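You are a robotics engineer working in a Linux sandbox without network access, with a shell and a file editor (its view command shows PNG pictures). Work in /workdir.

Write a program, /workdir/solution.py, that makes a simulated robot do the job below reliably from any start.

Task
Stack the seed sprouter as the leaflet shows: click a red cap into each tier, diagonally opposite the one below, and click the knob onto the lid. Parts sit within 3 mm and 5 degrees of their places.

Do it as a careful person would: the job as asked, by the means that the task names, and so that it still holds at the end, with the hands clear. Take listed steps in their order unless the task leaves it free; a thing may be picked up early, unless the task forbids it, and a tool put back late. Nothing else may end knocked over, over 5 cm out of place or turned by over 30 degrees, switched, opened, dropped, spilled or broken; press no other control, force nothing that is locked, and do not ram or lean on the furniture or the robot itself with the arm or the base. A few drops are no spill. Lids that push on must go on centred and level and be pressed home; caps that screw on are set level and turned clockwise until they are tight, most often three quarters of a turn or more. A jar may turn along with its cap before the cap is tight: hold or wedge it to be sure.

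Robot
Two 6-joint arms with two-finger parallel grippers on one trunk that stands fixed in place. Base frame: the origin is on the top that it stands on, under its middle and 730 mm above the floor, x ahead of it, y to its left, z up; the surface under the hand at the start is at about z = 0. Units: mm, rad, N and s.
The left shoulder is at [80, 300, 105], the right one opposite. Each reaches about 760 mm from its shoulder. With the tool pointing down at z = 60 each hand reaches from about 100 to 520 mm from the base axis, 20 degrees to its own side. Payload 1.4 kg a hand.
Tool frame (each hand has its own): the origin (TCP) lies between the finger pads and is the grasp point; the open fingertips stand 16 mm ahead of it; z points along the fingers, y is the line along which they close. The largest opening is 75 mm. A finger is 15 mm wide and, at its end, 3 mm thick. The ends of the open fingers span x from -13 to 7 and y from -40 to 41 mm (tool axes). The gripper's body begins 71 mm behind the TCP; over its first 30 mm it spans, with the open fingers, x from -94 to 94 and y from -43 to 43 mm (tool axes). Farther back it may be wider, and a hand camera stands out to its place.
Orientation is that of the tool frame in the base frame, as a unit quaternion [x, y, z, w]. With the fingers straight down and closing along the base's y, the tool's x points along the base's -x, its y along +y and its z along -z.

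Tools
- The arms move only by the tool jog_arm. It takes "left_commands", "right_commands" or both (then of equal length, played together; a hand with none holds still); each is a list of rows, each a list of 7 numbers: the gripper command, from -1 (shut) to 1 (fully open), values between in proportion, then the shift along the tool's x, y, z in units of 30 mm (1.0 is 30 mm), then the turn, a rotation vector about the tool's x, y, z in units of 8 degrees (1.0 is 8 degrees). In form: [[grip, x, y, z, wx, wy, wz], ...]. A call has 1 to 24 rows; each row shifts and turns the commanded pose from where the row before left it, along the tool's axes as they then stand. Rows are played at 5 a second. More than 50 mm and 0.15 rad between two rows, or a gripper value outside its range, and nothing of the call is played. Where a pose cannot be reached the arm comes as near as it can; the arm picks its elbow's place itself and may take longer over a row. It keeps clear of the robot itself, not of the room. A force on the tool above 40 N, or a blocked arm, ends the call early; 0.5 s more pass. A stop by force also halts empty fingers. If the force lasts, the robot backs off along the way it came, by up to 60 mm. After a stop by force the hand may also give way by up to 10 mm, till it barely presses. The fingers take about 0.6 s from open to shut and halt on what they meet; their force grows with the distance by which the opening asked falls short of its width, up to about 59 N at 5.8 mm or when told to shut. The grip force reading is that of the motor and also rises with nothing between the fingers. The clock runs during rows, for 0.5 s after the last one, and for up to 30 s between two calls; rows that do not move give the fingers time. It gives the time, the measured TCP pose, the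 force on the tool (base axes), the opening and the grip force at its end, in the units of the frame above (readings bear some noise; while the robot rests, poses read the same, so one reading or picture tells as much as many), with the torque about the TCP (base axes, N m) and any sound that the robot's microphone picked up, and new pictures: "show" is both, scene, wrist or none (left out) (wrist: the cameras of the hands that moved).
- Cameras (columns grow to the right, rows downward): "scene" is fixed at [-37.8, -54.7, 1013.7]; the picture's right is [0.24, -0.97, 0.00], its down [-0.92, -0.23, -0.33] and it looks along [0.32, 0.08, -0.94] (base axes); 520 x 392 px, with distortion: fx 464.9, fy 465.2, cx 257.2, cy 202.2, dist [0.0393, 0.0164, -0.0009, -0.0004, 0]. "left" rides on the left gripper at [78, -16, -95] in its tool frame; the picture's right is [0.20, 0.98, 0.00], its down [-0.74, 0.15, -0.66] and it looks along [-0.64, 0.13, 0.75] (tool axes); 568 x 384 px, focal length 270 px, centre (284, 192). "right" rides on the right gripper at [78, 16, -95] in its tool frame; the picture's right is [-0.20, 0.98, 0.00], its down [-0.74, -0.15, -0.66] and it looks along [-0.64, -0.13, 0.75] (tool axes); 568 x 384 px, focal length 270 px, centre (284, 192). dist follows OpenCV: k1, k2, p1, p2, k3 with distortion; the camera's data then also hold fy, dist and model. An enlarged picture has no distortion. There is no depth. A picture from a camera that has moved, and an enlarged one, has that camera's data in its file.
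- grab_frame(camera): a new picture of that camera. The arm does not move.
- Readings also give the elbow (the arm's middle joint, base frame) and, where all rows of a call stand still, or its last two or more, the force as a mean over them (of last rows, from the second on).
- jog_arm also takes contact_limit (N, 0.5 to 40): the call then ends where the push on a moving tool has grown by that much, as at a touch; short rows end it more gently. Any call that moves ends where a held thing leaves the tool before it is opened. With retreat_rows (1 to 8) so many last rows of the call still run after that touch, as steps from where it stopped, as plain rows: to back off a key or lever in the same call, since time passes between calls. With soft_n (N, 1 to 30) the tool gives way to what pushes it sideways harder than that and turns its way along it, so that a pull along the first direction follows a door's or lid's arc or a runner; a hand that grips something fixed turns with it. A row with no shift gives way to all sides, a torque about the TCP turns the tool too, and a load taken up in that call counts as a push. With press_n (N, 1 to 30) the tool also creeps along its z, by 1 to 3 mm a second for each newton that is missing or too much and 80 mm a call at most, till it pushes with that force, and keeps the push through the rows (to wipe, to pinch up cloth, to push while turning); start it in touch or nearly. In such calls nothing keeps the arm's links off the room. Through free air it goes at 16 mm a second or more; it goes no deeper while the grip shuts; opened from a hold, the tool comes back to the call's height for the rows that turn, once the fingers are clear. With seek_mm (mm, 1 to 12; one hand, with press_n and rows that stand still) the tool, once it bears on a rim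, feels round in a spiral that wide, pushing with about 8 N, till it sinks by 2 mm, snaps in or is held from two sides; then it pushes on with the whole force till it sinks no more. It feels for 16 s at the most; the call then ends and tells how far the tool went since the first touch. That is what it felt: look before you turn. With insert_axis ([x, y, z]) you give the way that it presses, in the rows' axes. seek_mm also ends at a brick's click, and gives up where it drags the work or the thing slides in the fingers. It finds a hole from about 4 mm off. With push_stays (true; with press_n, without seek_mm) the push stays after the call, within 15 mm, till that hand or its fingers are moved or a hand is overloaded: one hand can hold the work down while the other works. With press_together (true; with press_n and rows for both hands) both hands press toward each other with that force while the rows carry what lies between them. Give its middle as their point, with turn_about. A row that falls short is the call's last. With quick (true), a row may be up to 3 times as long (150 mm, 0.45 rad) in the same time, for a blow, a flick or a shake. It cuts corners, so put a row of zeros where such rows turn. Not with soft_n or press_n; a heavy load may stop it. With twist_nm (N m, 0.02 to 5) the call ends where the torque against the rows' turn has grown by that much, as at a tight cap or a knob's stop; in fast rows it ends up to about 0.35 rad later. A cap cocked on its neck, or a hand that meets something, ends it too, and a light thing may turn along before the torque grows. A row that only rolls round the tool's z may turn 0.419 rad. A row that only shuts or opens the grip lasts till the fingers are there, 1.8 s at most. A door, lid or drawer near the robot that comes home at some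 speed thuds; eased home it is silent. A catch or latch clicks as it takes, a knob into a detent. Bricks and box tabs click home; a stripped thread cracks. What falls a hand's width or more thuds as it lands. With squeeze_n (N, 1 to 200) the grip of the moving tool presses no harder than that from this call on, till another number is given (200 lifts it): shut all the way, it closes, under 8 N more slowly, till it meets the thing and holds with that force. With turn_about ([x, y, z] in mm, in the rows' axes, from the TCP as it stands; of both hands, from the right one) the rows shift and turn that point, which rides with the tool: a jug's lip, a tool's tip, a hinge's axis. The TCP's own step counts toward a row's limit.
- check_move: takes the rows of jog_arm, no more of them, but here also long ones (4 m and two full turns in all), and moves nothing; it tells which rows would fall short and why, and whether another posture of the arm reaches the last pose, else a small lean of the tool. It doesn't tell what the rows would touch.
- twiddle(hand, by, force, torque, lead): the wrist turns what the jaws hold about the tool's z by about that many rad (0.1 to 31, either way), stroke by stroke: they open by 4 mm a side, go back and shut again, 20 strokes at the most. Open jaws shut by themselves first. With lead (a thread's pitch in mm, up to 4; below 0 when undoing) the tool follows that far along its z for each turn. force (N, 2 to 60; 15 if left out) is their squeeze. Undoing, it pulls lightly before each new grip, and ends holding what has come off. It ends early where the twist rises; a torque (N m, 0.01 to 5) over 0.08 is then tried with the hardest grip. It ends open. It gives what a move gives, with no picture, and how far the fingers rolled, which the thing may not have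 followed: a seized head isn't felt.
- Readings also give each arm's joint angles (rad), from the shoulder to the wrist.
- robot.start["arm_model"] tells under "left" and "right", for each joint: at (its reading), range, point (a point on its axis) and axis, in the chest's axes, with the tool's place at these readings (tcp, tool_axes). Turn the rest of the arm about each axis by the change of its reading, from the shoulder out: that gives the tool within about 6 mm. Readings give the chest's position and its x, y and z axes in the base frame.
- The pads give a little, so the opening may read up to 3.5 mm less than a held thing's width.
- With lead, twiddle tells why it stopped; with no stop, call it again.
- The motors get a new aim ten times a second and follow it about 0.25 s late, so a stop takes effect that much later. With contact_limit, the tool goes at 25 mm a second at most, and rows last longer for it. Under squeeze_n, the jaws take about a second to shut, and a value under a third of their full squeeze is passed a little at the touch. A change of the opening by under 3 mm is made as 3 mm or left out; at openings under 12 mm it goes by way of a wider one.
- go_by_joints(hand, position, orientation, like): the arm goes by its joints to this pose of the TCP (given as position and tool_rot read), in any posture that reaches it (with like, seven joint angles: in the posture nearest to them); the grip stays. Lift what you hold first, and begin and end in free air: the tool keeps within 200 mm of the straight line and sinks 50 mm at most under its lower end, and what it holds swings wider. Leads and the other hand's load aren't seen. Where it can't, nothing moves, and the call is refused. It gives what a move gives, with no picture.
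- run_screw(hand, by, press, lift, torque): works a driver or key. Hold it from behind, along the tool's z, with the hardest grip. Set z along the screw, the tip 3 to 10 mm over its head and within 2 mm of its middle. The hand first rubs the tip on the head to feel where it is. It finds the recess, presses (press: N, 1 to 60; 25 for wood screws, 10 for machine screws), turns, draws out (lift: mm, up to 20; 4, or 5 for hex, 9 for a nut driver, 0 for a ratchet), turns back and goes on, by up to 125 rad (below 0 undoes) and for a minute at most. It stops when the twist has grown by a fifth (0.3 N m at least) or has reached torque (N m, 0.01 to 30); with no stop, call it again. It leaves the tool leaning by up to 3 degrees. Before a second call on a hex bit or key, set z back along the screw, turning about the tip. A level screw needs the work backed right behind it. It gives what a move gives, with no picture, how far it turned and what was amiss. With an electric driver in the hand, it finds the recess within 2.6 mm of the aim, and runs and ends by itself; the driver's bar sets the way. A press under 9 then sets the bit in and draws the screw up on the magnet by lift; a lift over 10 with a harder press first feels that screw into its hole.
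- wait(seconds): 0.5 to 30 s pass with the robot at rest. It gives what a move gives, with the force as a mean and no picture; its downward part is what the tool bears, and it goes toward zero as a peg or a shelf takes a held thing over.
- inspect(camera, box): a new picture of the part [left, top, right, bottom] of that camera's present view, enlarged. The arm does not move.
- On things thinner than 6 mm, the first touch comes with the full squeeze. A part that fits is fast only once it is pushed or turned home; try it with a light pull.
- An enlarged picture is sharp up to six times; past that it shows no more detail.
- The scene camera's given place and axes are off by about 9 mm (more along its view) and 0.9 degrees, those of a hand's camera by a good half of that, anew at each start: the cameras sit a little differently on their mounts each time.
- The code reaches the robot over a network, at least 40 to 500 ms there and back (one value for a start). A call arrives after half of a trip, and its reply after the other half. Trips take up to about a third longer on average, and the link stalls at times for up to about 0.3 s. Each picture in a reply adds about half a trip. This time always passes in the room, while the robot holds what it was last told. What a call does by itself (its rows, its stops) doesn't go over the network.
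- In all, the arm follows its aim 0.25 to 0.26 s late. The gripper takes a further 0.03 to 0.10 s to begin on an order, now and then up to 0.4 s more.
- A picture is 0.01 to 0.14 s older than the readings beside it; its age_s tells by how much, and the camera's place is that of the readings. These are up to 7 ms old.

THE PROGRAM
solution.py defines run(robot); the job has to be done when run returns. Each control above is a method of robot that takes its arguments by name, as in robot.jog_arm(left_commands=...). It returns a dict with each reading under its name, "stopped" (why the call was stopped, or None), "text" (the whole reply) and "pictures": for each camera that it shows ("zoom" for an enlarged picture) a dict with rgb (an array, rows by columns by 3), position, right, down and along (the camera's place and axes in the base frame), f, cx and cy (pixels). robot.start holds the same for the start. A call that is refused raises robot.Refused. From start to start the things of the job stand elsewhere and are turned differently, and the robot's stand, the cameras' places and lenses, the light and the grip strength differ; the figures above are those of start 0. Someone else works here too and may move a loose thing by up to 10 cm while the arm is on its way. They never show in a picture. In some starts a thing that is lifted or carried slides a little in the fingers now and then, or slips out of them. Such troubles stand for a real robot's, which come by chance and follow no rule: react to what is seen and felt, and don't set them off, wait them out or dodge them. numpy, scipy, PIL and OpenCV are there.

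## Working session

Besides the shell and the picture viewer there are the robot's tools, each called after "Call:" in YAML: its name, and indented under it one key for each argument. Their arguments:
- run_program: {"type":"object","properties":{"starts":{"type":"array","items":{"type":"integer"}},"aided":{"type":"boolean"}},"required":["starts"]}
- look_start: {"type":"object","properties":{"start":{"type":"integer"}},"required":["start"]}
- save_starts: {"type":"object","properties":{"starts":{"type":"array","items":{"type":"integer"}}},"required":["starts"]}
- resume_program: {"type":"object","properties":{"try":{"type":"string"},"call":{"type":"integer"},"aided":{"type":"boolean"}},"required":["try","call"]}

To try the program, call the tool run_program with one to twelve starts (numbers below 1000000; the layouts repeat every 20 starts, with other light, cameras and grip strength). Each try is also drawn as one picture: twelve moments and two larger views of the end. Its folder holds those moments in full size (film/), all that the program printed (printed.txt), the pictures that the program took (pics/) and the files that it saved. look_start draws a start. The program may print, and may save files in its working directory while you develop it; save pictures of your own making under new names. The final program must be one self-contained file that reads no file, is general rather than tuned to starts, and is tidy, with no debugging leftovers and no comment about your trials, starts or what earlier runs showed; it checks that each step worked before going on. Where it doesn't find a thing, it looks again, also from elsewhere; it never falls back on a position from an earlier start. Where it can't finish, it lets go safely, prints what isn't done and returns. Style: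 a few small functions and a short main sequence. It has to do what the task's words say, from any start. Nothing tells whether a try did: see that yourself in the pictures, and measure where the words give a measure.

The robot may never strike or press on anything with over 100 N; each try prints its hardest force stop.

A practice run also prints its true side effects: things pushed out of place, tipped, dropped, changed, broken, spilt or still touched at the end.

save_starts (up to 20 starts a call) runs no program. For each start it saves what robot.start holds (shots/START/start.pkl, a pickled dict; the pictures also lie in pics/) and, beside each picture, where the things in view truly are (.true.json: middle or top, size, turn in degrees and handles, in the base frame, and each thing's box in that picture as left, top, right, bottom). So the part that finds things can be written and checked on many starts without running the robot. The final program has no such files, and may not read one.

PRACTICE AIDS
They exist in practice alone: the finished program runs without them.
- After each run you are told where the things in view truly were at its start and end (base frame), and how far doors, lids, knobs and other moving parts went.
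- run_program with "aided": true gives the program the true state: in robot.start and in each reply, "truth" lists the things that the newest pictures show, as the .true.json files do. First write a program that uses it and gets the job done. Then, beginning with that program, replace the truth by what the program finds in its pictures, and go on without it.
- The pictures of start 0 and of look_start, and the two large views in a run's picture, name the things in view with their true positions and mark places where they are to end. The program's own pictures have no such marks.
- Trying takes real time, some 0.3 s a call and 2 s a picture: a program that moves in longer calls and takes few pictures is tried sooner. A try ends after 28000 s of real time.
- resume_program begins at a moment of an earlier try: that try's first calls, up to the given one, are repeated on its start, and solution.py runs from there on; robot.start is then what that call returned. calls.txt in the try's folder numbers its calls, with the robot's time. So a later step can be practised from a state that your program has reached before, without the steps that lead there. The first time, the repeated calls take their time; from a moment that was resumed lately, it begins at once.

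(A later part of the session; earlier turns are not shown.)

```bash
cd /workdir && cat src/a_geom.py src/b_world.py src/c_arm.py
```

```text
"""Stacks a seed sprouter: three tiers with a siphon cap each, the lid and its knob.

Poses are 4 x 4 matrices in mm, often in batches. A part's frame has its origin in the
middle of its underside. Everything is found and measured with the two hand cameras.
"""
from collections import namedtuple

import cv2
import numpy as np
from numpy import pi, radians
from numpy.linalg import inv, norm
from scipy import ndimage
from scipy.sparse.csgraph import dijkstra
from scipy.spatial.transform import Rotation


class Trouble(Exception):
    """A step did not work."""


# ---------------------------------------------------------------- geometry

def move(x=0, y=0, z=0):
    shift = np.stack(np.broadcast_arrays(x, y, z), -1)
    pose = np.tile(np.eye(4), shift.shape[:-1] + (1, 1))
    pose[..., :3, 3] = shift
    return pose


def turn(axis, angle):
    i, j = {'x': (1, 2), 'y': (2, 0), 'z': (0, 1)}[axis]
    pose = np.tile(np.eye(4), np.shape(angle) + (1, 1))
    pose[..., i, i] = pose[..., j, j] = np.cos(angle)
    pose[..., j, i] = np.sin(angle)
    pose[..., i, j] = -np.sin(angle)
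    return pose


def twist(step):
    """The pose for a shift and a rotation vector."""
    pose = np.eye(4)
    pose[:3, :3] = cv2.Rodrigues(np.array(step[3:], float))[0]
    pose[:3, 3] = step[:3]
    return pose


def untwist(pose):
    return np.r_[pose[:3, 3], Rotation.from_matrix(pose[:3, :3]).as_rotvec()]


def apply(pose, points):
    return np.asarray(points, float) @ np.swapaxes(pose[..., :3, :3], -1, -2) + (
        pose[..., None, :3, 3] if pose.ndim > 2 else pose[:3, 3])


def grid(*axes):
    return [a.ravel() for a in np.meshgrid(*axes, indexing='ij')]


def heading(pose):
    return np.arctan2(pose[..., 1, 0], pose[..., 0, 0])


def lean(pose):
    """Angle between a pose's z and the vertical."""
    return np.arccos(np.clip(pose[..., 2, 2], -1, 1))


def levelled(pose):
    return move(*pose[:3, 3]) @ turn('z', heading(pose))


def pointing_down(yaw, tilt):
    """Tool orientation with the camera looking toward yaw; tilt swings the fingers that way."""
    return turn('z', yaw) @ turn('y', pi - np.asarray(tilt))


# ---------------------------------------------------------------- arm kinematics

SIDES = {'left': 1, 'right': -1}
SHOULDER, UPPER, FORE, BEND, NECK, HAND = (20, 0, 104.9), 264, 252.2, 0.2402, 73.9, (44, 0, 166.4)
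LOW = np.array([-2.583, -1.535, 0.035, -1.535, 0.035, -2.059])
HIGH = np.array([3.019, 2.059, 3.054, 1.535, 3.106, 2.059])
STICTION = np.array([4, 7, 9, 6, 7, 7]) * 1e-3
STIFFNESS = np.array([80, 80, 80, 10, 10, 10]) * 1e3


def links(side, joints):
    """Frames of the upper arm, forearm, wrist and tool."""
    a, b, c, d, e, f = np.moveaxis(np.asarray(joints), -1, 0)
    upper = move(60, 300 * side) @ turn('z', -side * a) @ move(*SHOULDER) @ turn('y', b)
    fore = upper @ move(z=UPPER) @ turn('y', c - BEND)
    wrist = fore @ move(z=FORE) @ turn('y', d + BEND)
    tool = wrist @ move(z=NECK) @ turn('x', side * (pi / 2 - e)) @ turn('z', -side * f) @ move(*HAND)
    return upper, fore, wrist, tool


def forward(side, joints):
    return links(side, joints)[-1]


def inverse(side, tool):
    """Joints for a tool pose; NaN where it is out of reach."""
    x, y, z = np.moveaxis(tool[..., :3, 3] - tool[..., :3, :3] @ HAND - [60, 300 * side, SHOULDER[2]], -1, 0)
    swing = np.arctan2(y, x)
    local = turn('z', -swing) @ tool
    pitch = np.arctan2(local[..., 0, 2], local[..., 2, 2]) % (2 * pi)
    sway = -np.arcsin(np.clip(local[..., 1, 2], -1, 1))
    roll = heading(turn('x', -sway) @ turn('y', -pitch) @ local)
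    out, up = np.hypot(x, y) - SHOULDER[0] - NECK * np.sin(pitch), z - NECK * np.cos(pitch)
    cos = (out ** 2 + up ** 2 - UPPER ** 2 - FORE ** 2) / (2 * UPPER * FORE)
    elbow = np.arccos(np.where(np.abs(cos) < 1, cos, np.nan))
    lift = np.arctan2(out, up) - np.arctan2(FORE * np.sin(elbow), UPPER + FORE * cos)
    return np.stack([-side * swing, lift, elbow + BEND, pitch - lift - elbow - BEND,
                     pi / 2 - side * sway, -side * roll], -1)


def slack(joints):
    """How far the nearest joint is from its stop."""
    return np.nan_to_num(np.minimum(joints - LOW, HIGH - joints).min(-1), nan=-1)


# ---------------------------------------------------------------- parts and room

HALF, CORNER, WALL, BOARD, BOARD_HALVES = 62, 18, 3, 10, (150, 120)
HEIGHT = {'base': 50, 'tier': 44, 'lid': 23, 'cap': 22, 'knob': 28}
RADIUS = {'base': 80, 'tier': 80, 'lid': 80, 'cap': 9, 'knob': 15}
NEEDED = {'base': 1, 'tier': 3, 'lid': 1, 'cap': 3, 'knob': 1}
ROUND = ('cap', 'knob')
FOOT, LID_TOP, PEG, NOZZLE, LEAFLET_WIDTH = 7, 12, 6, (28, 28), 420
NOWHERE = move(x=-2000)


class Part:
    def __init__(self, kind, pose):
        self.kind, self.pose = kind, pose
        self.known = False      # it has been measured from close by and not been disturbed since

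    @property
    def middle(self):
        return apply(self.pose, [0, 0, HEIGHT[self.kind] / 2])

    def distance(self, points):
        """Signed distance of points from the part's surface."""
        x, y, z = np.moveaxis(apply(inv(self.pose), points), -1, 0)
        height = HEIGHT[self.kind]
        if self.kind in ROUND:
            return prism(np.hypot(x, y) - RADIUS[self.kind], z, height)
        side = box(np.abs(x) - HALF + CORNER, np.abs(y) - HALF + CORNER) - CORNER
        if self.kind == 'lid':
            return np.minimum(prism(side, z, LID_TOP), prism(np.hypot(x, y) - PEG, z, height))
        return np.minimum(prism(np.abs(side + WALL / 2) - WALL / 2, z, height), prism(side, z, 6))

    def balls(self):
        """Spheres (x, y, z, radius) that cover the part."""
        height = HEIGHT[self.kind]
        if self.kind in ROUND:
            return np.array([[0, 0, height / 2, RADIUS[self.kind] + 2]])
        x, y, z = grid(np.linspace(-54, 54, 5), np.linspace(-54, 54, 5), [8] if self.kind == 'lid' else [8, height - 8])
        return np.c_[x, y, z, np.full(len(x), 8)]


def like(pose, other, kind):
    """The symmetric twin of a pose that is nearest to another pose."""
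    period = {'tier': pi, 'base': pi / 2, 'lid': pi / 2}[kind]
    return pose @ turn('z', period * np.round(heading(inv(pose) @ other) / period))


def box(a, b):
    return np.hypot(np.maximum(a, 0), np.maximum(b, 0)) + np.minimum(np.maximum(a, b), 0)


def prism(side, z, height):
    return box(side, np.abs(z - height / 2) - height / 2)


def hand_balls(side, width):
    """Spheres that cover the gripper and its camera, in the tool frame."""
    slices = ((14, -3, 5, 2), (5, -12, 4, 3), (-7, -24, 3, 4), (-20, -36, 1, 6), (-33, -52, -1, 9), (-56, -82, -5, 13))
    balls = [(x, y * (width / 2 + r), z, r) for z, far, near, r in slices
             for x in np.linspace(far, near, 3 if z > 0 else 4) for y in (-1, 1)]
    balls += [(x, y, -76, 27) for x in (-70, -44, -18) for y in (-24, 24)]
    balls += [(-44, 0, -120, 33), (-44, 0, -165, 36), (30, -8 * side, -118, 14), (87, -18 * side, -106, 17)]
    return np.array(balls, float)


class World:
    """What is known of the table: parts, boards and the leaflet."""

    def __init__(self):
        self.arms, self.parts, self.stack, self.boards = [], [], [], []
        self.table = 65                      # until all is found, nothing goes lower than this
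        self.leaflet = (405, -430, 230)      # foot line and both ends; at first, wherever it may stand
        self.setbacks, self.random = 0, np.random.default_rng(0)

    def jitter(self, shape=None):
        """Noise from 0 to 1 at most for choices, so that what keeps going wrong is tried differently."""
        return self.random.uniform(0, np.clip(self.setbacks - 1, 0, 4) / 4, shape)

    def loose(self, kind):
        return [p for p in self.parts if p.kind == kind and p not in self.stack]

    @property
    def top(self):
        return [p for p in self.stack if p.kind not in ROUND][-1]

    def update(self, part, pose):
        """Note a measured pose; the whole stack goes along with a part of it."""
        part.known = True
        if part not in self.stack:
            part.pose = pose
            return
        change = levelled(like(pose, part.pose, part.kind)) @ inv(part.pose)
        for other in self.stack:
            other.pose = change @ other.pose

    def landing(self, eye, place):
        """Where a small thing that shows at this place lies: there, or on a big part in the line of sight."""
        for part in sorted((p for p in self.parts if p.kind not in ROUND), key=lambda p: -p.pose[2, 3]):
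            point = eye + (place - eye) * (part.pose[2, 3] + 16 - eye[2]) / (place[2] - eye[2])
            if np.abs(apply(inv(part.pose), point)[:2]).max() < HALF - 6:
                return point
        return place

    def board_distance(self, points):
        """Signed distance from the boards' outlines, seen from above."""
        sides = [np.abs(apply(inv(board), points)[..., :2]) - BOARD_HALVES for board in self.boards]
        return np.min([box(s[..., 0], s[..., 1]) for s in sides] + [np.full(points.shape[:-1], 999)], axis=0)

    def floor(self, points):
        return BOARD * (self.board_distance(points) < 0)

    def floor_distance(self, points):
        return np.minimum(points[..., 2] - self.table, box(self.board_distance(points), points[..., 2] - BOARD))

    def leaflet_distance(self, points):
        x, y, z = np.moveaxis(points, -1, 0)
        foot, right, left = self.leaflet
        return box(np.maximum(0.94 * (foot - x) + 0.34 * z, z - 270), np.maximum(right - y, y - left))

    def distance(self, points, ignore=()):
        """Distance from everything that stands on the table."""
        x, y, z = np.moveaxis(points, -1, 0)
        pole, column = np.hypot(x, y), np.hypot(x - 60, np.abs(y) - 300)
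        plate = box(np.abs(x - 60) - 36, np.abs(np.abs(y) - 300) - 100)
        found = [self.leaflet_distance(points), pole - 38, box(pole - 55, z - 70), box(column - 42, z - 130),
                 box(plate, z - 20)]
        return np.min(found + [p.distance(points) for p in self.parts if p not in ignore], axis=0)


# ---------------------------------------------------------------- moving an arm

PARKED = np.array([-1.0, -0.3, 1.6, 1.3, 1.57, 0])
MARGIN = 18


class Arm:
    """One arm. Its poses and joints are the true ones, as far as its calibration knows them."""

    def __init__(self, robot, name, world):
        self.robot, self.name, self.side, self.world = robot, name, SIDES[name], world
        self.sag, self.balance, self.tips = np.zeros(6), np.ones(3, np.float32), None
        self.grip, self.held, self.hold, self.snaps = 1., None, None, 0
        self.note(robot.start)
        self.aim, self.offset = self.read.copy(), np.zeros(6)
        picture = robot.start['pictures'][name]
        camera = move(*picture['position'])
        camera[:3, :3] = Rotation.from_matrix(np.c_[picture['right'], picture['down'], picture['along']]).as_matrix()
        self.mount = self.told_mount = inv(self.tool) @ camera

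    def note(self, reply):
        pose = move(*reply[self.name + '_position'])
        pose[:3, :3] = Rotation.from_quat(reply[self.name + '_tool_rot']).as_matrix()
        self.reply, self.read = reply, inverse(self.side, pose)
        self.width = reply[self.name + '_width']
        self.snaps += 'snap' in str(reply.get('heard'))

    @property
    def joints(self):
        return self.read + self.offset

    @property
    def tool(self):
        return forward(self.side, self.joints)

    def reachable(self, tools, spare=0.05):
        return slack(inverse(self.side, tools) - self.offset) > spare

    def clearance(self, joints, width=None, ignore=(), load=None):
        """Least distance of arm, hand and load from the things, and from the floor."""
        balls = hand_balls(self.side, self.width if width is None else width)
        if load is not None:
            balls = np.r_[balls, load]
        upper, fore, wrist, tool = links(self.side, joints)
        points = np.concatenate([apply(tool, balls[:, :3]), apply(wrist, [[0, 0, 0], [45, 0, NECK], [-45, 0, NECK]]),
                                 apply(fore, [[0, 0, 130], [0, 0, 190]])], -2)
        radii = np.r_[balls[:, 3], [42] * 5]
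        things = self.world.distance(points, (*ignore, self.held)) - radii
        x, y, z = np.moveaxis(apply(inv(upper), points[..., :-5, :]), -1, 0)
        own = box(np.hypot(x, y), np.abs(z - UPPER / 2) - UPPER / 2) - 50 - radii[:-5]
        return np.minimum(things.min(-1), own.min(-1)), (self.world.floor_distance(points) - radii).min(-1)

    def room(self, joints):
        """Clearance of the arm as it is now, with what it carries."""
        load = None
        if self.held:
            load = self.held.balls()
            load[:, :3] = apply(self.hold, load[:, :3])
        return np.minimum(*self.clearance(joints, load=load))

    def route(self, goal):
        """Waypoints to the goal: the shortest free way through a random roadmap."""
        ends = np.array([self.joints, goal])
        end_room, end_places = self.room(ends), forward(self.side, ends)[:, :3, 3]

        def free(a, b):
            path = np.linspace(a, b, int(np.abs(b - a).max() / 0.04) + 2)
            away = norm(forward(self.side, path)[:, None, :3, 3] - end_places, axis=-1)
            return (self.room(path) > np.minimum(MARGIN, (end_room - 1 + 0.1 * away).min(1))).all()

        if free(*ends):
            return [goal]
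        for spread in (0.2, 0.35, 0.55):
            nodes = ends[0] + self.world.random.uniform(-0.1, 1.1, (400, 1)).clip(0, 1) * (goal - ends[0])
            nodes += self.world.random.normal(0, spread, nodes.shape) * [0.7, 1, 1, 1, 0.6, 0.6]
            nodes = nodes[slack(nodes - self.offset) > 0.08]
            nodes = np.r_[ends, nodes[self.room(nodes) > MARGIN + 5][:70]]
            places = np.c_[forward(self.side, nodes)[:, :3, 3] * [1, 1, 1.5], nodes * 120]
            cost, checked = norm(places[:, None] - places, axis=-1) + 40, set()
            for _ in range(400):
                before = dijkstra(cost, indices=1, return_predecessors=True)[1]
                path = [0]
                while path[-1] >= 0 and path[-1] != 1:
                    path.append(before[path[-1]])
                if path[-1] < 0:
                    break
                for a, b in zip(path, path[1:]):
                    if (a, b) not in checked and not free(nodes[a], nodes[b]):
                        cost[a, b] = cost[b, a] = 0
                        break
                    checked.add((a, b))
                else:
                    return nodes[path[1:]]
        raise Trouble('no free way for the %s arm' % self.name)

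    def jog(self, rows, **options):
        for i in range(0, len(rows), 24):
            self.note(self.robot.jog_arm(**{self.name + '_commands': rows[i:i + 24]}, **options))
            if self.reply['stopped']:
                return False
        return True

    def rest(self, count):
        return [[self.grip, 0, 0, 0, 0, 0, 0]] * count

    def rows(self, aims, step=26):
        """Rows of jog_arm that lead from the present aim through these ones, straight in the joints."""
        rows = []
        for aim in aims:
            tools = forward(self.side, np.linspace(self.aim, aim, 12))
            length = norm(np.diff(tools[:, :3, 3], axis=0), axis=1).max() * 11
            count = int(max(length / step, np.abs(aim - self.aim).sum() / 0.14)) + 1
            tools = forward(self.side, np.linspace(self.aim, aim, count + 1))
            rows += [[self.grip, *(untwist(d) / np.repeat([30, radians(8)], 3)).tolist()]
                     for d in inv(tools[:-1]) @ tools[1:]]
            rows += self.rest(1)
            self.aim = aim
        return rows

    def order(self, aim):
        """Give the motors an absolute aim close by; false if the robot refuses it."""
        aim = np.clip(aim, LOW + 0.004, HIGH - 0.004)
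        pose = forward(self.side, aim)
        try:
            self.note(self.robot.go_by_joints(
                hand=self.name, position=pose[:3, 3].tolist(), like=np.insert(aim, 2, 0).tolist(),
                orientation=Rotation.from_matrix(pose[:3, :3]).as_quat().tolist()))
        except self.robot.Refused:
            return False
        self.aim = aim
        return True

    def send(self, aim):
        if not self.order(aim):
            self.jog(self.rows([aim]))
        if self.reply['stopped']:
            raise Trouble('the %s arm stopped: %s' % (self.name, self.reply['stopped']))

    def regain(self, back=0):
        """After a stop or a shortfall, set the aim where the arm is; failing that, a little way back."""
        self.aim = self.read + self.sag
        for share in (0, 0.05, 0.15):
            if self.order(self.aim + share * back):
                break

    def travel(self, goal):
        """Go through free air to these joints; the other arm first makes way."""
        for other in self.world.arms:
            if other is not self and goal is not PARKED and np.abs(other.joints - PARKED).max() > 0.15:
                other.travel(PARKED)
        start, aims = self.read, [joints - self.offset + self.sag for joints in self.route(goal)]
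        if not self.jog(self.rows(aims) + self.rest(2)) or np.abs(goal - self.joints).max() > 0.08:
            why = self.reply['stopped'] or 'it fell short'
            self.regain(start - self.read)
            raise Trouble('the %s arm stopped on its way: %s' % (self.name, why))

    def go(self, tool):
        self.travel(inverse(self.side, tool))

    def step(self, tool, learn=0.4):
        """One step to a near pose, aiming beyond it by as much as the joints stick."""
        goal = inverse(self.side, tool)
        if np.isnan(goal).any():
            raise Trouble('a pose is out of reach')
        self.send(goal - self.offset + self.sag + STICTION * np.tanh((goal - self.joints) / 1.5e-3))
        self.sag = np.clip(self.sag + learn * np.clip(goal - self.joints, -0.01, 0.01), -0.03, 0.03)
        return self.tool[:3, 3] - tool[:3, 3]

    def settle(self, tool, within=0.6):
        for _ in range(6):
            error = norm(self.step(tool))
            if error < within:
                break
        if error > 4:
            raise Trouble('the %s hand does not get to its place' % self.name)

    def line(self, tool, pitch=14, learn=0.3):
        """Go straight to a pose."""
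        start = self.tool
        change = untwist(inv(start) @ tool)
        count = int(max(norm(change[:3]) / pitch, norm(change[3:]) / 0.12)) + 1
        for i in range(1, count + 1):
            self.step(start @ twist(change * i / count), learn)

    def bearing(self, tool, force):
        """The aim at which the hand stays at a pose and pushes its part straight down: the joints are springs."""
        joints = inverse(self.side, tool)
        levers = (forward(self.side, joints + 1e-4 * np.eye(6)) @ self.hold - tool @ self.hold)[:, 2, 3] / 1e-4
        return np.clip(joints - self.offset + self.sag - force * levers / STIFFNESS, LOW + 0.004, HIGH - 0.004)

    def open(self, width=75, **options):
        self.grip = float(np.clip(width / 37.5 - 1, -1, 1))
        self.jog(self.rest(2), **options)
```

```bash
cd /workdir && cat src/d_vision.py
```

```text
# ---------------------------------------------------------------- measuring parts in a picture

FRAME, FOCAL = np.array([568, 384]), 270.3
RIB_Z, RIB_PITCH, RIB_END, GAP_END, GAP_ROWS, NOZZLE_TOP = 5, 8, 48, 16, (24, 32), 20
HOLES = np.array([[r * np.cos(a), r * np.sin(a), LID_TOP] for r in (30.2, 42.2) for a in np.arange(12) * pi / 6])


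def ring(radius, z):
    angle = np.linspace(0, 2 * pi, 48, endpoint=False) + pi / 48
    return np.c_[radius * np.cos(angle), radius * np.sin(angle), np.full(48, z)]


def square(half, z):
    points = ring(CORNER, z)
    points[:, :2] += np.sign(points[:, :2]) * (half - CORNER)
    return points


SOLIDS = {      # convex pieces that make up a part's outline
    'base': [np.r_[square(HALF, 0), square(HALF, 50)]],
    'tier': [np.r_[square(HALF, 0), square(HALF, 44)]],
    'lid': [np.r_[square(HALF, FOOT), square(HALF, LID_TOP)]],
    'cap': [np.r_[ring(9, 0), ring(9, 20.5), ring(7.5, 22)]],
    'knob': [np.r_[ring(11, 0), ring(11, 15)], np.r_[ring(11, 14), ring(15, 17), ring(15, 24.5), ring(9.5, 28)]]}


def blur(image, sigma):
    return cv2.GaussianBlur(image, (0, 0), sigma)


class View:
    """A picture of a hand camera. Poses that are fitted to it are in the camera's frame."""

    def __init__(self, arm, picture):
        self.arm, self.read, self.width, self.held = arm, arm.read.copy(), arm.width, arm.held
        self.raw, self.f, self.centre = picture['rgb'], picture['f'], np.array([picture['cx'], picture['cy']])

    @property
    def camera(self):
        return forward(self.arm.side, self.read + self.arm.offset) @ self.arm.mount

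    @property
    def rgb(self):
        return self.raw.astype(np.float32) * self.arm.balance

    def pixels(self, points):
        return self.centre + self.f * points[..., :2] / np.maximum(points[..., 2:], 1)

    def ground(self, pixels, z):
        """Where these pixels' rays meet the level z."""
        camera, flat = self.camera, (np.asarray(pixels) - self.centre) / self.f
        rays = np.concatenate([flat, np.ones_like(flat[..., :1])], -1) @ camera[:3, :3].T
        return camera[:3, 3] + rays * (z - camera[2, 3]) / np.minimum(rays[..., 2:], -0.05)

    def sample(self, image, pixels):
        at = (pixels - 0.5).astype(np.float32)
        return cv2.remap(image, at[..., 0], at[..., 1], cv2.INTER_LINEAR, borderValue=[np.nan] * 3)

    def rectify(self, image, plane, half, step):
        x, y = np.meshgrid(*[np.arange(-half, half + step / 2, step)] * 2)
        return self.sample(image, self.pixels(apply(plane, np.stack([x, y, 0 * x], -1))))

    def cover(self, pieces):
        """Mask of convex pieces, given in the camera's frame."""
        mask = np.zeros(self.raw.shape[:2], np.uint8)
        for points in pieces:
            hull = cv2.convexHull(np.clip(self.pixels(points) - 0.5, -4000, 4000).astype(np.float32))
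            cv2.fillConvexPoly(mask, np.rint(hull * 8).astype(np.int32), 1, shift=3)
        return mask > 0

    def hand(self):
        """Mask of the gripper."""
        levels = [(16.5, -6, 1.5), (4, -15, 3.5), (-8, -29, 6.5), (-31, -58, 17), (-44, -94, 25), (-71, -94, 25)]
        pieces = [np.array([[x, side * (self.width / 2 + y), z] for z, far, thick in pair
                            for x in (far, 8) for y in (-0.7, thick + 1)])
                  for side in (-1, 1) for pair in zip(levels, levels[1:])]
        pieces.append(np.stack(grid([-94, 9], [-52, 52], [-56, -80]), -1))
        return self.cover([apply(inv(self.arm.mount), piece) for piece in pieces])

    def masked(self, image):
        return np.where(self.hand(), np.float32(np.nan), image.astype(np.float32))

    def brightness(self):
        return self.masked(self.rgb @ np.float32([0.1, 0.3, 0.6]))

    def colour(self, name):
        """Mask of the pixels that have this thing's colour."""
        rgb = blur(self.rgb, 0.7)
        hue, fullness, value = cv2.split(cv2.cvtColor(rgb, cv2.COLOR_RGB2HSV))
        if name == 'cap':
            return rgb @ np.float32([0.68, -2, 1]) > 6
        if name in ('base', 'lid'):
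            return (hue > 32) & (hue < 62) & (fullness > 0.27) & (value > 60)
        if name == 'table':
            return (hue > 70) & (hue < 160) & (fullness > 0.1) & (value > 35)
        if name == 'board':
            return (hue > 13) & (hue < 32) & (fullness > 0.2) & (value > 35)
        return (fullness < 0.2) & (rgb @ np.float32([0.5, -0.91, 0.5]) > 0) & (value > (135 if name == 'paper' else 75))


def solve(view, pose, points, pixels, normals, scale, prior=None):
    """Fit a pose so that model points fall on lines seen in the picture; gives the misses in mm too."""
    for _ in range(3):
        seen = apply(pose, points)
        miss = ((view.pixels(seen) - pixels) * normals).sum(1) * seen[:, 2] / view.f
        push = np.c_[normals, -(normals * seen[:, :2]).sum(1) / seen[:, 2]] @ pose[:3, :3]
        slope = np.c_[push, np.cross(points, push)]
        weighted = slope.T / (1 + (miss / scale) ** 2) ** 2
        matrix, vector = weighted @ slope + np.diag([1e-4] * 3 + [0.1] * 3), weighted @ miss
        if prior is not None:
            matrix += np.diag(prior[1])
            vector -= prior[1] * untwist(inv(pose) @ prior[0])
        pose = pose @ twist(-np.linalg.solve(matrix, vector))
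    return pose, miss


def peaks(response, offsets):
    """Place and height of each row's peak."""
    response = np.nan_to_num(response, nan=-1e3)
    at = np.clip(response.argmax(1), 1, len(offsets) - 2)
    a, b, c = (response[np.arange(len(at)), at + i] for i in (-1, 0, 1))
    fine = np.clip(0.5 * (a - c) / np.minimum(a - 2 * b + c, -1e-9), -1, 1)
    return offsets[at] + fine * (offsets[1] - offsets[0]), np.where((b >= a) & (b >= c) & (a + c > -900), b, 0)


def rib_profiles(view, image, pose, points, across, reach, sideways):
    offsets = np.arange(-reach - 3, reach + 3.01, 0.2)
    line = points[:, None] + offsets[:, None] * across
    along = np.array([across[1], across[0], 0])
    mean = np.mean([view.sample(image, view.pixels(apply(pose, line + s * along))) for s in sideways], 0)
    return ndimage.gaussian_filter1d(mean, 2.5, axis=1), offsets[15:-15]


def ridges(view, image, pose, points, reach):
    """Offsets and strengths of the ribs near these points of a tier."""
    light, offsets = rib_profiles(view, image, pose, points, np.array([0, 1, 0]), reach, (-2, -1, 0, 1, 2))
    before, after = light[:, 5:-25], light[:, 25:-5]
    return peaks(light[:, 15:-15] - 0.5 * (before + after) - 0.3 * np.abs(before - after), offsets)


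def rib_marks(view, image, pose, reach):
    """Points of the ribs and of their ends, the pixels where they show, and the directions across."""
    rows = np.arange(-RIB_END, RIB_END + 1, RIB_PITCH)
    x, y = grid(np.arange(-44, 45, 8), rows)
    points = np.c_[x, y, 0 * x + RIB_Z][~((x > GAP_END) & np.isin(y, GAP_ROWS))]
    sets = [(points, np.array([0, 1, 0]), *ridges(view, image, pose, points, reach))]
    for way, ends in ((-1, 0 * rows - RIB_END), (1, np.where(np.isin(rows, GAP_ROWS), GAP_END, RIB_END))):
        points, across = np.c_[ends, rows, 0 * rows + RIB_Z], np.array([way, 0, 0])
        (on, offsets), (off, _) = (rib_profiles(view, image, pose, points, across, reach, s)
                                   for s in ((-0.4, 0, 0.4), (-2.5, 2.5)))
        sets.append((points, across, *peaks(-6 * np.gradient(on - off, axis=1)[:, 15:-15], offsets)))
    marks = []
    for points, across, offset, strength in sets:
        found = (points + offset[:, None] * across)[strength > 5]
        pixels = view.pixels(apply(pose, found))
        along = view.pixels(apply(pose, found + 0.1 * across[[1, 0, 2]])) - pixels
        marks.append((points[strength > 5], pixels, along[:, ::-1] * [-1, 1] / norm(along, axis=1, keepdims=True)))
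    return [np.concatenate(m) for m in zip(*marks)]


def bores(view, image, pose, half):
    """How clearly a nozzle's dark bore shows in its light ring, on a grid of 0.5 mm round a pose."""
    flat = blur(view.rectify(image, pose @ move(z=NOZZLE_TOP), half, 0.5), 1)
    rim = np.min([np.roll(flat, shift, (0, 1)) for shift in np.rint(ring(7.4, 0)[::6, :2]).astype(int)], 0)
    return blur(np.nan_to_num(rim - flat).clip(0, None), 1)


def nozzle_marks(view, image, pose, reach):
    """The nozzle's bore, if it shows near its place; it counts as several marks."""
    centre = pose @ move(*NOZZLE)
    seen = bores(view, image, centre, reach + 4)[8:-8, 8:-8]
    spot = np.array(ndimage.center_of_mass(np.maximum(seen - seen.max() / 2, 1e-9)))[::-1] / 2 - reach
    count = 6 * (seen.max() > 8)
    return (np.tile([*NOZZLE, NOZZLE_TOP], (2 * count, 1)),
            np.tile(view.pixels(apply(centre, [*spot, NOZZLE_TOP])), (2 * count, 1)), np.tile(np.eye(2), (count, 1)))


def rib_grid_shift(view, image, pose):
    """The ribs repeat: the shift and the half turn that explain their pattern and the nozzle or its cap best."""
    x, y = grid(np.arange(-73, 74, 2), np.arange(-80, 81, RIB_PITCH))
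    points = np.c_[x, y, 0 * x + RIB_Z]
    strength = ridges(view, image, pose, points, 0.8)[1]
    visible = ~np.isnan(view.sample(image, view.pixels(apply(pose, points))[None])[0])
    evidence = visible * np.clip(strength / max(np.percentile(strength[visible], 80), 5) - 0.4, -0.3, 0.3)
    along, across, half = grid(np.arange(-20, 21, 2), np.arange(-24, 25, RIB_PITCH), (0, pi))
    changes = move(along, across) @ turn('z', half)
    u, v, _ = np.moveaxis(np.rint(apply(inv(changes), points)), -1, 0)
    ribs = (np.abs(v) <= RIB_END) & (u > -RIB_END) & (u < np.where(np.isin(v, GAP_ROWS), GAP_END, RIB_END))
    red = np.nan_to_num(view.rectify(np.float32(view.colour('cap') & (not view.held)), pose @ move(z=26), 60, 0.5))
    landmark = np.maximum(ndimage.maximum_filter(bores(view, image, pose, 60), 7).clip(0, 24), 48 * blur(red, 10) - 24)
    columns, rows = np.rint(2 * (changes @ move(*NOZZLE))[:, :2, 3] + 120).astype(int).T
    return changes[(ribs @ evidence + landmark[rows, columns] - half - 0.05 * np.hypot(along, across)).argmax()]


def fit_tier(view, pose, image):
    """A tier's pose from its ribs and its nozzle, and the share of them that fit."""
    for stage, (reach, scale) in enumerate(((3, 1.5), (2.5, 1), (2, 0.5), (3, 1), (2, 0.5), (1.2, 0.3), (1, 0.2))):
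        marks = rib_marks(view, image, pose, reach)
        if len(marks[0]) < 30:
            return pose, 0
        if stage > 2:
            marks = [np.r_[m, n] for m, n in zip(marks, nozzle_marks(view, image, pose, 3))]
        pose, miss = solve(view, pose, *marks, scale)
        if stage == 2:
            pose = pose @ rib_grid_shift(view, image, pose)
    ends = (marks[0][:, 0] % RIB_PITCH == 0) | (marks[0][:, 2] > RIB_Z)
    return pose, (np.abs(miss) < 0.3).sum() / 180 * ((np.abs(miss[ends]) < 0.6).sum() > 6)


def align_ribs(view, image, pose, span=30):
    """Slide, lift and turn a rough pose until the rib pattern lines up."""
    x, y = np.meshgrid(*[np.arange(-56, 57)] * 2)
    pattern = (np.exp(-((y + 4) % RIB_PITCH - 4) ** 2 / 2.4) * (np.abs(x) < RIB_END) * (np.abs(y) < 52)).astype(np.float32)
    best = (-1, pose)
    for lift, angle in zip(*grid(np.linspace(-0.7, 0.7, 5) * span, radians((-4, 0, 4)))):
        plane = pose @ move(z=RIB_Z + lift) @ turn('z', angle)
        flat = view.rectify(image, plane, 56 + span, 1)
        flat = np.nan_to_num(flat - blur(np.nan_to_num(flat, nan=120), 3)).clip(-12, 12)
        _, score, _, at = cv2.minMaxLoc(cv2.matchTemplate(flat, pattern - blur(pattern, 3), cv2.TM_CCORR))
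        if score > best[0]:
            best = (score, plane @ move(at[0] - span, at[1] - span, -RIB_Z))
    return best[1]


def outline(view, pose, kind):
    """Model points along a part's silhouette, their pixels and the outward directions."""
    pieces = [(points, view.pixels(apply(pose, points)).astype(np.float32)) for points in SOLIDS[kind]]
    hulls = [cv2.convexHull(pixels, returnPoints=False).ravel() for _, pixels in pieces]
    found = []
    for i, ((points, pixels), hull) in enumerate(zip(pieces, hulls)):
        hull = np.r_[hull, hull[0]]
        edges = np.diff(pixels[hull], axis=0)
        length = np.r_[0, np.cumsum(norm(edges, axis=1) + 1e-6)]
        at = (np.arange(120) + 0.5) / 120 * length[-1]
        spaced = np.stack([np.interp(at, length, c) for c in points[hull].T], -1)
        edge = edges[np.searchsorted(length, at) - 1]
        seen = view.pixels(apply(pose, spaced))
        others = [p[h] for j, ((_, p), h) in enumerate(zip(pieces, hulls)) if j != i]
        keep = [all(cv2.pointPolygonTest(o, tuple(p), True) < -1 for o in others) for p in seen]
        found.append((spaced[keep], seen[keep], (edge[:, ::-1] * [1, -1] / norm(edge, axis=1, keepdims=True))[keep]))
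    return [np.concatenate(f) for f in zip(*found)]


def edge_marks(view, mask, rgb, pose, kind, reach, settled):
    """Where the part's colour ends near its silhouette, sharpened on the picture's own edge.

    Once the pose has settled, a plain edge counts where the colour tells nothing."""
    points, pixels, normals = outline(view, pose, kind)
    blurred = max(2.5, 1.3 * view.f / max(pose[2, 3], 50))
    offsets = np.arange(-reach - blurred - 5, reach + blurred + 5, 0.5)
    line = pixels[:, None] + offsets[:, None] * normals[:, None]
    drop = -ndimage.gaussian_filter1d(view.sample(mask, line), 3, axis=1, order=1, truncate=2.5) * 7.5
    offset, strength = peaks(drop * (1 - 0.3 * np.abs(offsets) / offsets[-1]), offsets)
    coloured, visible = strength > 0.45, np.isfinite(drop.sum(1))
    change = norm(ndimage.gaussian_filter1d(view.sample(rgb, line), 1.5, axis=1, order=1), axis=-1)
    beyond = np.abs(offsets - coloured[:, None] * (offset[:, None] + 0.3 * blurred)) / blurred
    offset, sharp = peaks(change * np.clip(2.5 - 2 * beyond, 0, 1), offsets)
    good = np.where(coloured, sharp > 0, settled & visible & (sharp > 2))
    return points[good], (pixels + offset[:, None] * normals)[good], normals[good], max(visible.sum(), 0.3 * len(points))


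def hole_marks(view, pose, reach=4):
    """The lid's holes that show near their places, as two marks each."""
    x, y = grid(*[np.linspace(-reach, reach, 21)] * 2)
    pixels = view.pixels(apply(pose, HOLES[:, None] + np.c_[x, y, 0 * x]))
    red = view.sample(view.masked(blur(view.rgb[..., 0], 0.6)), pixels)
    dark = np.nan_to_num(1 - red / (np.median(red, 1, keepdims=True) + 1))
    weight = np.maximum(dark - dark.max(1, keepdims=True) / 2, 0)
    good = (dark.max(1) > 0.05) & (weight[:, np.hypot(x, y) > reach].max(1) == 0)
    centres = (weight[good, :, None] * pixels[good]).sum(1) / weight[good].sum(1, keepdims=True)
    return np.repeat(HOLES[good], 2, 0), np.repeat(centres, 2, 0), np.tile(np.eye(2), (good.sum(), 1))


def fit_outline(view, pose, kind, reach):
    """An opaque part's pose from its silhouette, and the share of that which fits; a lid's holes count too."""
    mask, rgb = view.masked(view.colour(kind)), view.rgb
    per_mm, prior = view.f / max(pose[2, 3], 50), (pose, np.repeat([0.01, 100], 3))
    for stage, span in enumerate((reach, reach, reach / 2, reach / 2, 1.5, 1, 0.6)):
        *marks, count = edge_marks(view, mask, rgb, pose, kind, max(2, span * per_mm), stage > 3)
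        edges = len(marks[0])
        if kind == 'lid' and span <= 4:
            marks = [np.r_[m, h] for m, h in zip(marks, hole_marks(view, pose))]
        if len(marks[0]) < 20:
            return pose, 0
        pose, miss = solve(view, pose, *marks, max(span / 2, 0.5 / per_mm), prior)
    fits = np.abs(miss) < max(0.35, 0.8 / per_mm)
    share = min(fits[:edges].sum() / count, 1)
    return pose, (share + min(fits[edges:].sum() / 32, 1)) / 2 if kind == 'lid' else share


def fit(view, part, pose, reach=4):
    """Refine a part's pose (in the camera's frame) that is right to within reach."""
    if part.kind != 'tier':
        return fit_outline(view, pose, part.kind, reach)
    image = view.brightness()
    return fit_tier(view, align_ribs(view, image, pose, reach + 2) if reach > 4 else pose, image)


def axial(pose):
    """The same pose of a round part, turned about its axis so that y is level."""
    return move(*pose[:3, 3]) @ turn('z', np.arctan2(pose[1, 2], pose[0, 2])) @ turn('y', lean(pose))


def open_end(view, pose):
    """Whether the end face that a cap shows agrees with the pose (1) or not (-1); 0 if none shows well."""
    facing = pose[:3, 2] @ pose[:3, 3] / norm(pose[:3, 3])
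    face = np.array([ring(r, HEIGHT['cap'] * (facing < 0)) for r in (1.5, 3, 4.2, 6.3)])
    red = view.sample(view.masked(blur(view.rgb[..., 0], 1)), view.pixels(apply(pose, face)))
    if abs(facing) < 0.42 or np.isnan(red).mean() > 0.3:
        return 0
    low, high = np.nanpercentile(red, (8, 85))
    return np.sign(facing * (0.77 - low / high))


AXES = (lambda yaw, tilt: turn('z', yaw) @ turn('y', tilt))(*grid(radians(np.arange(0, 360, 8)), radians(np.arange(0, 181, 7.5))))


def match_axes(view, kind, place, mask):
    """For each direction of a round part's axis: how badly its silhouette fits a patch, and its pose."""
    ways, camera = ring(1, 0)[::2, :2], view.camera
    poses = move(*place) @ AXES @ move(z=-HEIGHT[kind] / 2)
    middle = view.pixels(apply(inv(camera), place))
    seen = ((np.argwhere(mask)[:, ::-1] + 0.5 - middle) @ ways.T).max(0)
    model = ((view.pixels(apply(inv(camera) @ poses, np.concatenate(SOLIDS[kind])[::2])) - middle) @ ways.T).max(1)
    terms = np.concatenate([np.broadcast_to(ways, model.shape + (2,)), model[..., None]], -1)
    factors = np.linalg.pinv(terms) @ seen
    misses = (terms @ factors[..., None])[..., 0] - seen
    rays = np.c_[(middle + factors[:, :2] - view.centre) / view.f, np.ones(len(AXES))]
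    poses[:, :3, 3] += apply(camera, rays * apply(inv(camera), place)[2] / factors[:, 2:]) - place
    return misses.std(1) / seen.mean(), poses
```

```bash
cd /workdir && cat src/e_survey.py src/f_look.py
```

```text
# ---------------------------------------------------------------- finding things

def blobs(view, name, smallest, largest, z):
    """Patches of a colour whose size in mm fits: their places at level z, and their masks."""
    mask = cv2.morphologyEx((view.colour(name) & ~view.hand()).astype(np.uint8), cv2.MORPH_OPEN, np.ones((3, 3)))
    count, labels, stats, centres = cv2.connectedComponentsWithStats(mask)
    places = view.ground(centres + 0.5, z)
    depth = apply(inv(view.camera), places)[:, 2]
    slant = (view.camera[2, 3] - z) / np.maximum(depth, 1)
    size = np.sqrt(stats[:, cv2.CC_STAT_AREA] * np.minimum(1 / slant, 1)) * depth / view.f
    extent = stats[:, 2:4].min(1) * depth / view.f
    return [(places[i], labels == i) for i in range(1, count)
            if smallest < size[i] < largest and extent[i] < 1.6 * largest and on_table(places[i])]


def on_table(place):
    return 50 < place[0] < 640 and abs(place[1]) < 740


def standing(view, pose, level):
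    """Whether a fitted pose is one of a big part that stands at about this level."""
    pose = view.camera @ pose
    return on_table(pose[:3, 3]) and abs(pose[2, 3] - level) < 40 and lean(pose) < radians(20)


def find_tiers(view, level=BOARD):
    """Poses of the tiers in a picture, from the stripes that their ribs make."""
    image, half, step = view.brightness(), 360, 1.5
    plane = move(*view.ground(np.array([FRAME[0] / 2, FRAME[1] / 3]), level + RIB_Z))
    flat = view.rectify(image, inv(view.camera) @ plane, half, step)
    down, right = np.gradient(np.nan_to_num(blur(flat, 0.8) - blur(flat, 2)))
    slope = (right + 1j * down) ** 2 / (right ** 2 + down ** 2 + 2)
    stripes = blur(slope.real, 16) + 1j * blur(slope.imag, 16)
    strength, found = np.abs(stripes), []
    for row, column in np.argwhere((strength > 0.2) & (strength == ndimage.maximum_filter(strength, 61))):
        guess = plane @ move(column * step - half, row * step - half, -RIB_Z) @ turn('z', (np.angle(stripes[row, column]) + pi) / 2)
        if on_table(guess[:3, 3]):
            pose, share = fit_tier(view, align_ribs(view, image, inv(view.camera) @ guess), image)
            if share > 0.55 and standing(view, pose, level):
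                found.append(('tier', pose, share))
    return found


def find_yellow(view, level=BOARD):
    """Poses of the base and the lid in a picture."""
    found = []
    for place, mask in blobs(view, 'base', 85, 185, level + 15):
        (x, y), _, angle = cv2.minAreaRect(view.ground(np.c_[columns, rows] + 0.5, level + 18)[:, :2].astype(np.float32))
        guess = inv(view.camera) @ move(x, y) @ turn('z', radians(angle))
        for kind, start in (('lid', guess @ move(z=level)), ('base', guess)):
            pose, share = fit_outline(view, start, kind, 14)
            if share > 0.65:
                found += [(kind, pose, share)] * bool(standing(view, pose, level))
                break
    return found


def fingertips(view):
    """Rays to the tips of the open fingers, which are dull and dark."""
    rgb = blur(view.rgb, 1)
    value, chroma = rgb.max(-1), np.ptp(rgb, axis=-1)
    level = np.median(value[view.hand()]) + 35
    labels = cv2.connectedComponents(cv2.morphologyEx(
        ((value < level) & (chroma < 25)).astype(np.uint8), cv2.MORPH_OPEN, np.ones((3, 3))))[1]
    rays = []
    for half in np.split(np.arange(FRAME[0]), 2):
        low = np.bincount(labels[-40:, half].ravel(), minlength=2)[1:].argmax() + 1
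        rows, columns = np.nonzero(labels[:, half] == low) if (labels[:, half] == low).any() else ([0], [0])
        top = np.less(rows, np.min(rows) + 5)
        rays.append((np.array([half[columns][top].mean() + 0.5, np.min(rows)]) - view.centre) / view.f)
    return np.array(rays)


# ---------------------------------------------------------------- calibration

TIP_WIDTH = 60
TIPS = np.array([[6.5, -TIP_WIDTH / 2 - 1, 15.5], [6.5, TIP_WIDTH / 2 + 1, 15.5]])


def calibrate(arms, sights, flat):
    """Fit joint offsets, camera mounts and the parts' poses to (view, pose, part) sightings.

    Parts in flat are known to rest level on the table or a board."""
    parts = list(dict.fromkeys(part for _, _, part in sights))
    starts = np.array([part.pose for part in parts])
    which = [parts.index(part) for _, _, part in sights]
    owner = np.array([arms.index(view.arm) for view, _, _ in sights])
    reads = np.array([view.read for view, _, _ in sights])
    seen = np.array([like(pose, inv(view.camera) @ part.pose, part.kind) for view, pose, part in sights])
    doubt = np.array([(0.3 + (pose[2, 3] / 300) ** 2 * FOCAL / view.f) for view, pose, _ in sights])[:, None]
    level = np.array([[part in flat] for part in parts])
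    floors = np.where((starts[:, 2, 3] > BOARD / 2) & [part.kind != 'base' for part in parts], BOARD, 0)
    spread = np.r_[radians([1.5] * 5 + [3]), [6] * 3, radians([0.5] * 3), 1.5, 1.5]

    def misses(x):
        steps = x[28:].reshape(-1, 6) * np.repeat([1, 0.01], 3)
        poses = starts @ np.array([twist(step) for step in steps])
        found, cameras = [x[:28]], np.zeros_like(seen)
        for i, arm in enumerate(arms):
            errors = x[14 * i:14 * i + 14] * spread
            arm.offset, arm.mount = errors[:6], arm.told_mount @ twist(errors[6:12])
            cameras[owner == i] = move(*errors[12:]) @ forward(arm.side, reads[owner == i] + arm.offset) @ arm.mount
            tips = apply(inv(arm.mount), TIPS)
            found.append((tips[:, :2] - arm.tips * tips[:, 2:]).ravel() / 0.15)
        for part, pose in zip(parts, poses):
            part.pose = pose
        error = inv(poses[which]) @ cameras @ seen
        found.append((np.c_[error[:, :3, 3], 130 * error[:, [2, 0, 1], [1, 2, 0]]] / doubt).ravel())
        found.append((np.c_[poses[:, 2, 3] - floors, 130 * poses[:, :2, 2]] * level / 0.2).ravel())
        return np.concatenate(found)

    x = np.concatenate([np.r_[arm.offset, untwist(inv(arm.told_mount) @ arm.mount), 0, 0] / spread for arm in arms])
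    x = np.r_[x, np.zeros(6 * len(parts))]
    for scale in (100, 10, 4, 2, 2, 2):
        miss = misses(x)
        slope = np.array([misses(x + step) - miss for step in 1e-4 * np.eye(len(x))]) / 1e-4
        weighted = slope / np.where(np.arange(len(miss)) < 28, 1, 1 + (miss / scale) ** 2)
        x -= np.linalg.solve(weighted @ slope.T, weighted @ miss)
    misses(x)


# ---------------------------------------------------------------- mapping

CELL = 3
MAP = np.stack(np.meshgrid(np.arange(-120, 720, CELL), np.arange(-780, 600, CELL), [0.], indexing='ij'), -1)[:, :, 0]


def map_colours(world, views):
    """The pictures' votes on which spots are table, board and paper."""
    votes = np.zeros((3,) + MAP.shape[:2], np.float32)
    for view in views:
        camera = view.camera
        hidden = view.hand() | view.cover([apply(inv(camera) @ part.pose, piece * [1.05, 1.05, 1])
                                           for part in world.parts for piece in SOLIDS[part.kind]])
        weight = (200 / norm(MAP - camera[:3, 3], axis=-1)) ** 4
        for i, (name, z) in enumerate((('table', 0), ('board', BOARD), ('paper', 0))):
            mask = (view.colour(name) & ~hidden).astype(np.float32)
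            votes[i] += weight * np.nan_to_num(view.sample(mask, view.pixels(apply(inv(camera), MAP + [0, 0, z]))))
    return votes / (votes.sum(0) + 1e-3)


def find_boards(table, wood):
    """Poses of the two boards: rectangles of wood with green table all round."""
    found, centre = [], np.array(table.shape[::-1]) / 2
    inner, outer = (tuple(((2 * np.array(BOARD_HALVES[::-1]) + rim) // CELL | 1).tolist()) for rim in (0, 40))
    for angle in np.arange(-45, 135, 1.5):
        turned = cv2.getRotationMatrix2D(centre, angle, 1) + [[0, 0, 300 - centre[0]], [0, 0, 300 - centre[1]]]
        brown, green = (cv2.warpAffine(image, turned, (600, 600)) for image in (wood, table))
        score = (cv2.boxFilter(brown - 2 * green, -1, inner, normalize=False)
                 + cv2.boxFilter(green - brown, -1, outer, normalize=False) * 3
                 - cv2.boxFilter(green - brown, -1, inner, normalize=False) * 3)
        score = cv2.warpAffine(score, turned, table.shape[::-1], flags=cv2.WARP_INVERSE_MAP | cv2.INTER_LINEAR)
        found.append((score, angle))
    scores, boards = np.array([score for score, _ in found]), []
    for _ in range(2):
        i, row, column = np.unravel_index(scores.argmax(), scores.shape)
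        boards.append(move(*MAP[row, column]) @ turn('z', -radians(found[i][1])))
        scores[:, norm(MAP - MAP[row, column], axis=-1) < 240] = -1
    return boards


def find_leaflet(paper):
    """Foot line and ends of the leaflet: the wide white patch that hides the far table."""
    x, y, _ = np.moveaxis(MAP, -1, 0)
    white = cv2.morphologyEx(((paper > 0.75) & (x > 300)).astype(np.uint8), cv2.MORPH_OPEN, np.ones((5, 5)))
    _, labels, stats, _ = cv2.connectedComponentsWithStats(white)
    if len(stats) < 2 or stats[1:, cv2.CC_STAT_WIDTH].max() * CELL < 300:
        return None
    sheet = labels == 1 + stats[1:, cv2.CC_STAT_WIDTH].argmax()
    foot = x[sheet].min()
    front = y[sheet & (x < foot + 25)]
    unseen = max(LEAFLET_WIDTH - np.ptp(front), 0) + 3
    return foot - 3, front.min() - unseen, front.max() + unseen


def map_table(world, views):
    table, wood, paper = map_colours(world, views)
    world.boards, world.leaflet, world.table = find_boards(table, wood), find_leaflet(paper) or world.leaflet, 0


def on_colour(view, mask):
    """Whether a patch has table, board or lid most of the way round it."""
    near, far = (cv2.dilate(mask.astype(np.uint8), np.ones((n, n))) for n in (5, 11))
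    return (view.colour('table') | view.colour('board') | view.colour('lid'))[far > near].mean() > 0.55


def spot_small(view, kind):
    """Places of what looks like a cap or the knob in a picture."""
    if kind == 'cap':
        return [place for place, _ in blobs(view, 'cap', 11, 34, BOARD + 7)]
    return [place for place, mask in blobs(view, 'paper', 17, 40, BOARD + 7) if on_colour(view, mask)]


def find_small(world, views, kind):
    """Places of caps or of the knob on which the pictures agree, the surest first."""
    seen = [(place, view) for view in views for place in spot_small(view, kind) if world.distance(place, world.parts) > 0]
    found = []
    while seen:
        places = np.array([place for place, _ in seen])
        weights = np.array([(300 / norm(place - view.camera[:3, 3])) ** 4 for place, view in seen])
        near = norm(places[:, None] - places, axis=-1) < 17
        group = near[(near @ weights).argmax()]
        found.append((group.sum(), np.average(places[group], 0, weights[group])))
        seen = [s for s, taken in zip(seen, group) if not taken]
    return sorted(found, key=lambda f: -f[0])


def gather(world, views):
    """Sightings of the big parts in these pictures; the parts join the world."""
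    found = [(kind, view, pose, share / norm(pose[:3, 3]) ** 2) for view in views
             for kind, pose, share in find_tiers(view) + find_yellow(view)]
    sights = []
    for kind, view, pose, _ in sorted(found, key=lambda f: -f[3]):
        placed = view.camera @ pose
        near = [p for p in world.parts if p.kind not in ROUND and norm(p.pose[:2, 3] - placed[:2, 3]) < 95]
        if not near and len(world.loose(kind)) < NEEDED[kind]:
            near = [Part(kind, placed)]
            world.parts += near
        if near and near[0].kind == kind and norm(pose[:3, 3]) < 520:
            sights.append((view, pose, near[0]))
    return sights


# ---------------------------------------------------------------- looking

def photograph(arm, points=None, margin=12):
    """A picture of the whole view, or enlarged to show these points."""
    low, size = np.zeros(2), FRAME
    if points is not None:
        seen = apply(inv(arm.tool @ arm.mount), points)
        pixels = FRAME / 2 + FOCAL * seen[:, :2] / seen[:, 2:]
        size = FRAME * np.clip(((np.ptp(pixels, axis=0) + 2 * margin * FOCAL / seen[:, 2].mean()) / FRAME).max(), 0.2, 1)
        low = np.clip((pixels.min(0) + pixels.max(0) - size) / 2, 0, FRAME - size)
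    return View(arm, arm.robot.inspect(camera=arm.name, box=np.r_[low, low + size].astype(int).tolist())['pictures']['zoom'])


def corners(part):
    return apply(part.pose, np.concatenate(SOLIDS[part.kind]))


def viewpoints(arm, part, distances):
    """Joints from which the camera has a free and steep view of a part, and the directions toward it."""
    yaw, tilt, sway, distance = grid(radians(np.arange(0, 360, 15)), radians(np.arange(-30, 41, 10)), radians([-15, 0, 15]), distances)
    tools = pointing_down(yaw, tilt) @ turn('x', sway)
    ray = arm.mount[:3, :3] @ [0, -0.35 if part.kind in ROUND else -0.25, 1]
    rays = tools[:, :3, :3] @ (ray / norm(ray))
    tools[:, :3, 3] = part.middle - rays * distance[:, None] - tools[:, :3, :3] @ arm.mount[:3, 3]
    seen = apply(inv(tools @ arm.mount), corners(part)[::4])
    framed = (np.abs(seen[..., :2] / seen[..., 2:]) < FRAME / 2 / FOCAL).all((1, 2))
    good = arm.reachable(tools, 0.08) & (rays[:, 2] < -0.6) & framed
    joints, rays, distance = inverse(arm.side, tools[good]), rays[good], distance[good]
    sight = part.middle - rays[:, None] * (np.linspace(0.25, 1, 12) * distance[:, None])[..., None]
    good = (arm.room(joints) > MARGIN + 4) & (arm.world.distance(sight, (part, arm.held)).min(1) > 8)
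    return joints[good], rays[good]


def arrives(arm, joints):
    """Go to a viewpoint; one that turns out to be out of reach is left out."""
    try:
        arm.travel(joints)
        return True
    except Trouble:
        return False


def overview(arm):
    """Pictures from high up, as the arm swings out and back over its half of the table."""
    arm.grip = -1.
    for swings, shape in (((-0.9, -0.45, -0.05, 0.35, 0.75, 1.15), (-0.25, 1.82, 1.38, 1.95, -1.8)),
                          ((0.45, -0.05, -0.55, -1.05), (0, 1.6, 1.38, 1.15, 1.8))):
        for swing in swings:
            if arrives(arm, np.r_[swing, shape] - arm.world.jitter(6) * [0.4, 0, 0, 0, 0, shape[-1]]):
                yield photograph(arm)


def study(arm, parts):
    """Sightings of big parts from very different postures, and of the arm's own fingertips."""
    sights, used = [], []
    for part in parts:
        joints = viewpoints(arm, part, (200, 240, 290))[0]
        for _ in range(4 if len(joints) else 0):
            novelty = norm((joints[:, None] - np.array(used[-6:] or [arm.joints])) * [1, 1, 1, 1, 1.5, 0.5], axis=-1).min(1)
            used.append(joints[novelty.argmax()])
            if arrives(arm, used[-1]):
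                view = photograph(arm, corners(part), 20)
                pose, share = fit(view, part, inv(view.camera) @ part.pose, 12)
                sights += [(view, pose, part)] * bool(share > 0.6)
    return sights


def know_own_hand(arm, views):
    """Set the white balance by the grey fingers and note where their tips show."""
    grey = np.median([np.median(view.raw[view.hand()], 0) for view in views], 0)
    arm.balance = np.float32(grey.mean() / grey)
    arm.open(TIP_WIDTH)
    tips = []
    for swing in (0.1, 0.35, 0.6):
        arm.travel(np.array([swing, -0.1, 1.8, 1.38, 1.3, 0.9]))
        tips.append(fingertips(photograph(arm, apply(arm.tool, TIPS), 22)))
    arm.tips = np.median(tips, 0)


def survey(world):
    """Find everything and calibrate both arms on the big parts."""
    arms, views, world.parts = world.arms, [], []
    for arm in arms:
        own = list(overview(arm))
        know_own_hand(arm, own)
        views += own
    sights = gather(world, views)
    calibrate(arms, sights, world.loose('base'))
    flat = [p for p in world.parts if lean(p.pose) < radians(3)]
    calibrate(arms, sights, flat)
    map_table(world, views)
    for arm in arms:
        arm.grip = -1.
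        sights += study(arm, sorted(flat, key=lambda p: norm(p.pose[:2, 3] - [60, 300 * arm.side]))[:3])
        calibrate(arms, sights, flat)
    map_table(world, views)
    for kind in ROUND:
        world.parts += [Part(kind, move(*place[:2], 5)) for _, place in find_small(world, views, kind)[:NEEDED[kind]]]
    for kind, count in NEEDED.items():
        world.parts += [Part(kind, NOWHERE) for _ in range(count - len(world.loose(kind)))]
    return True
```

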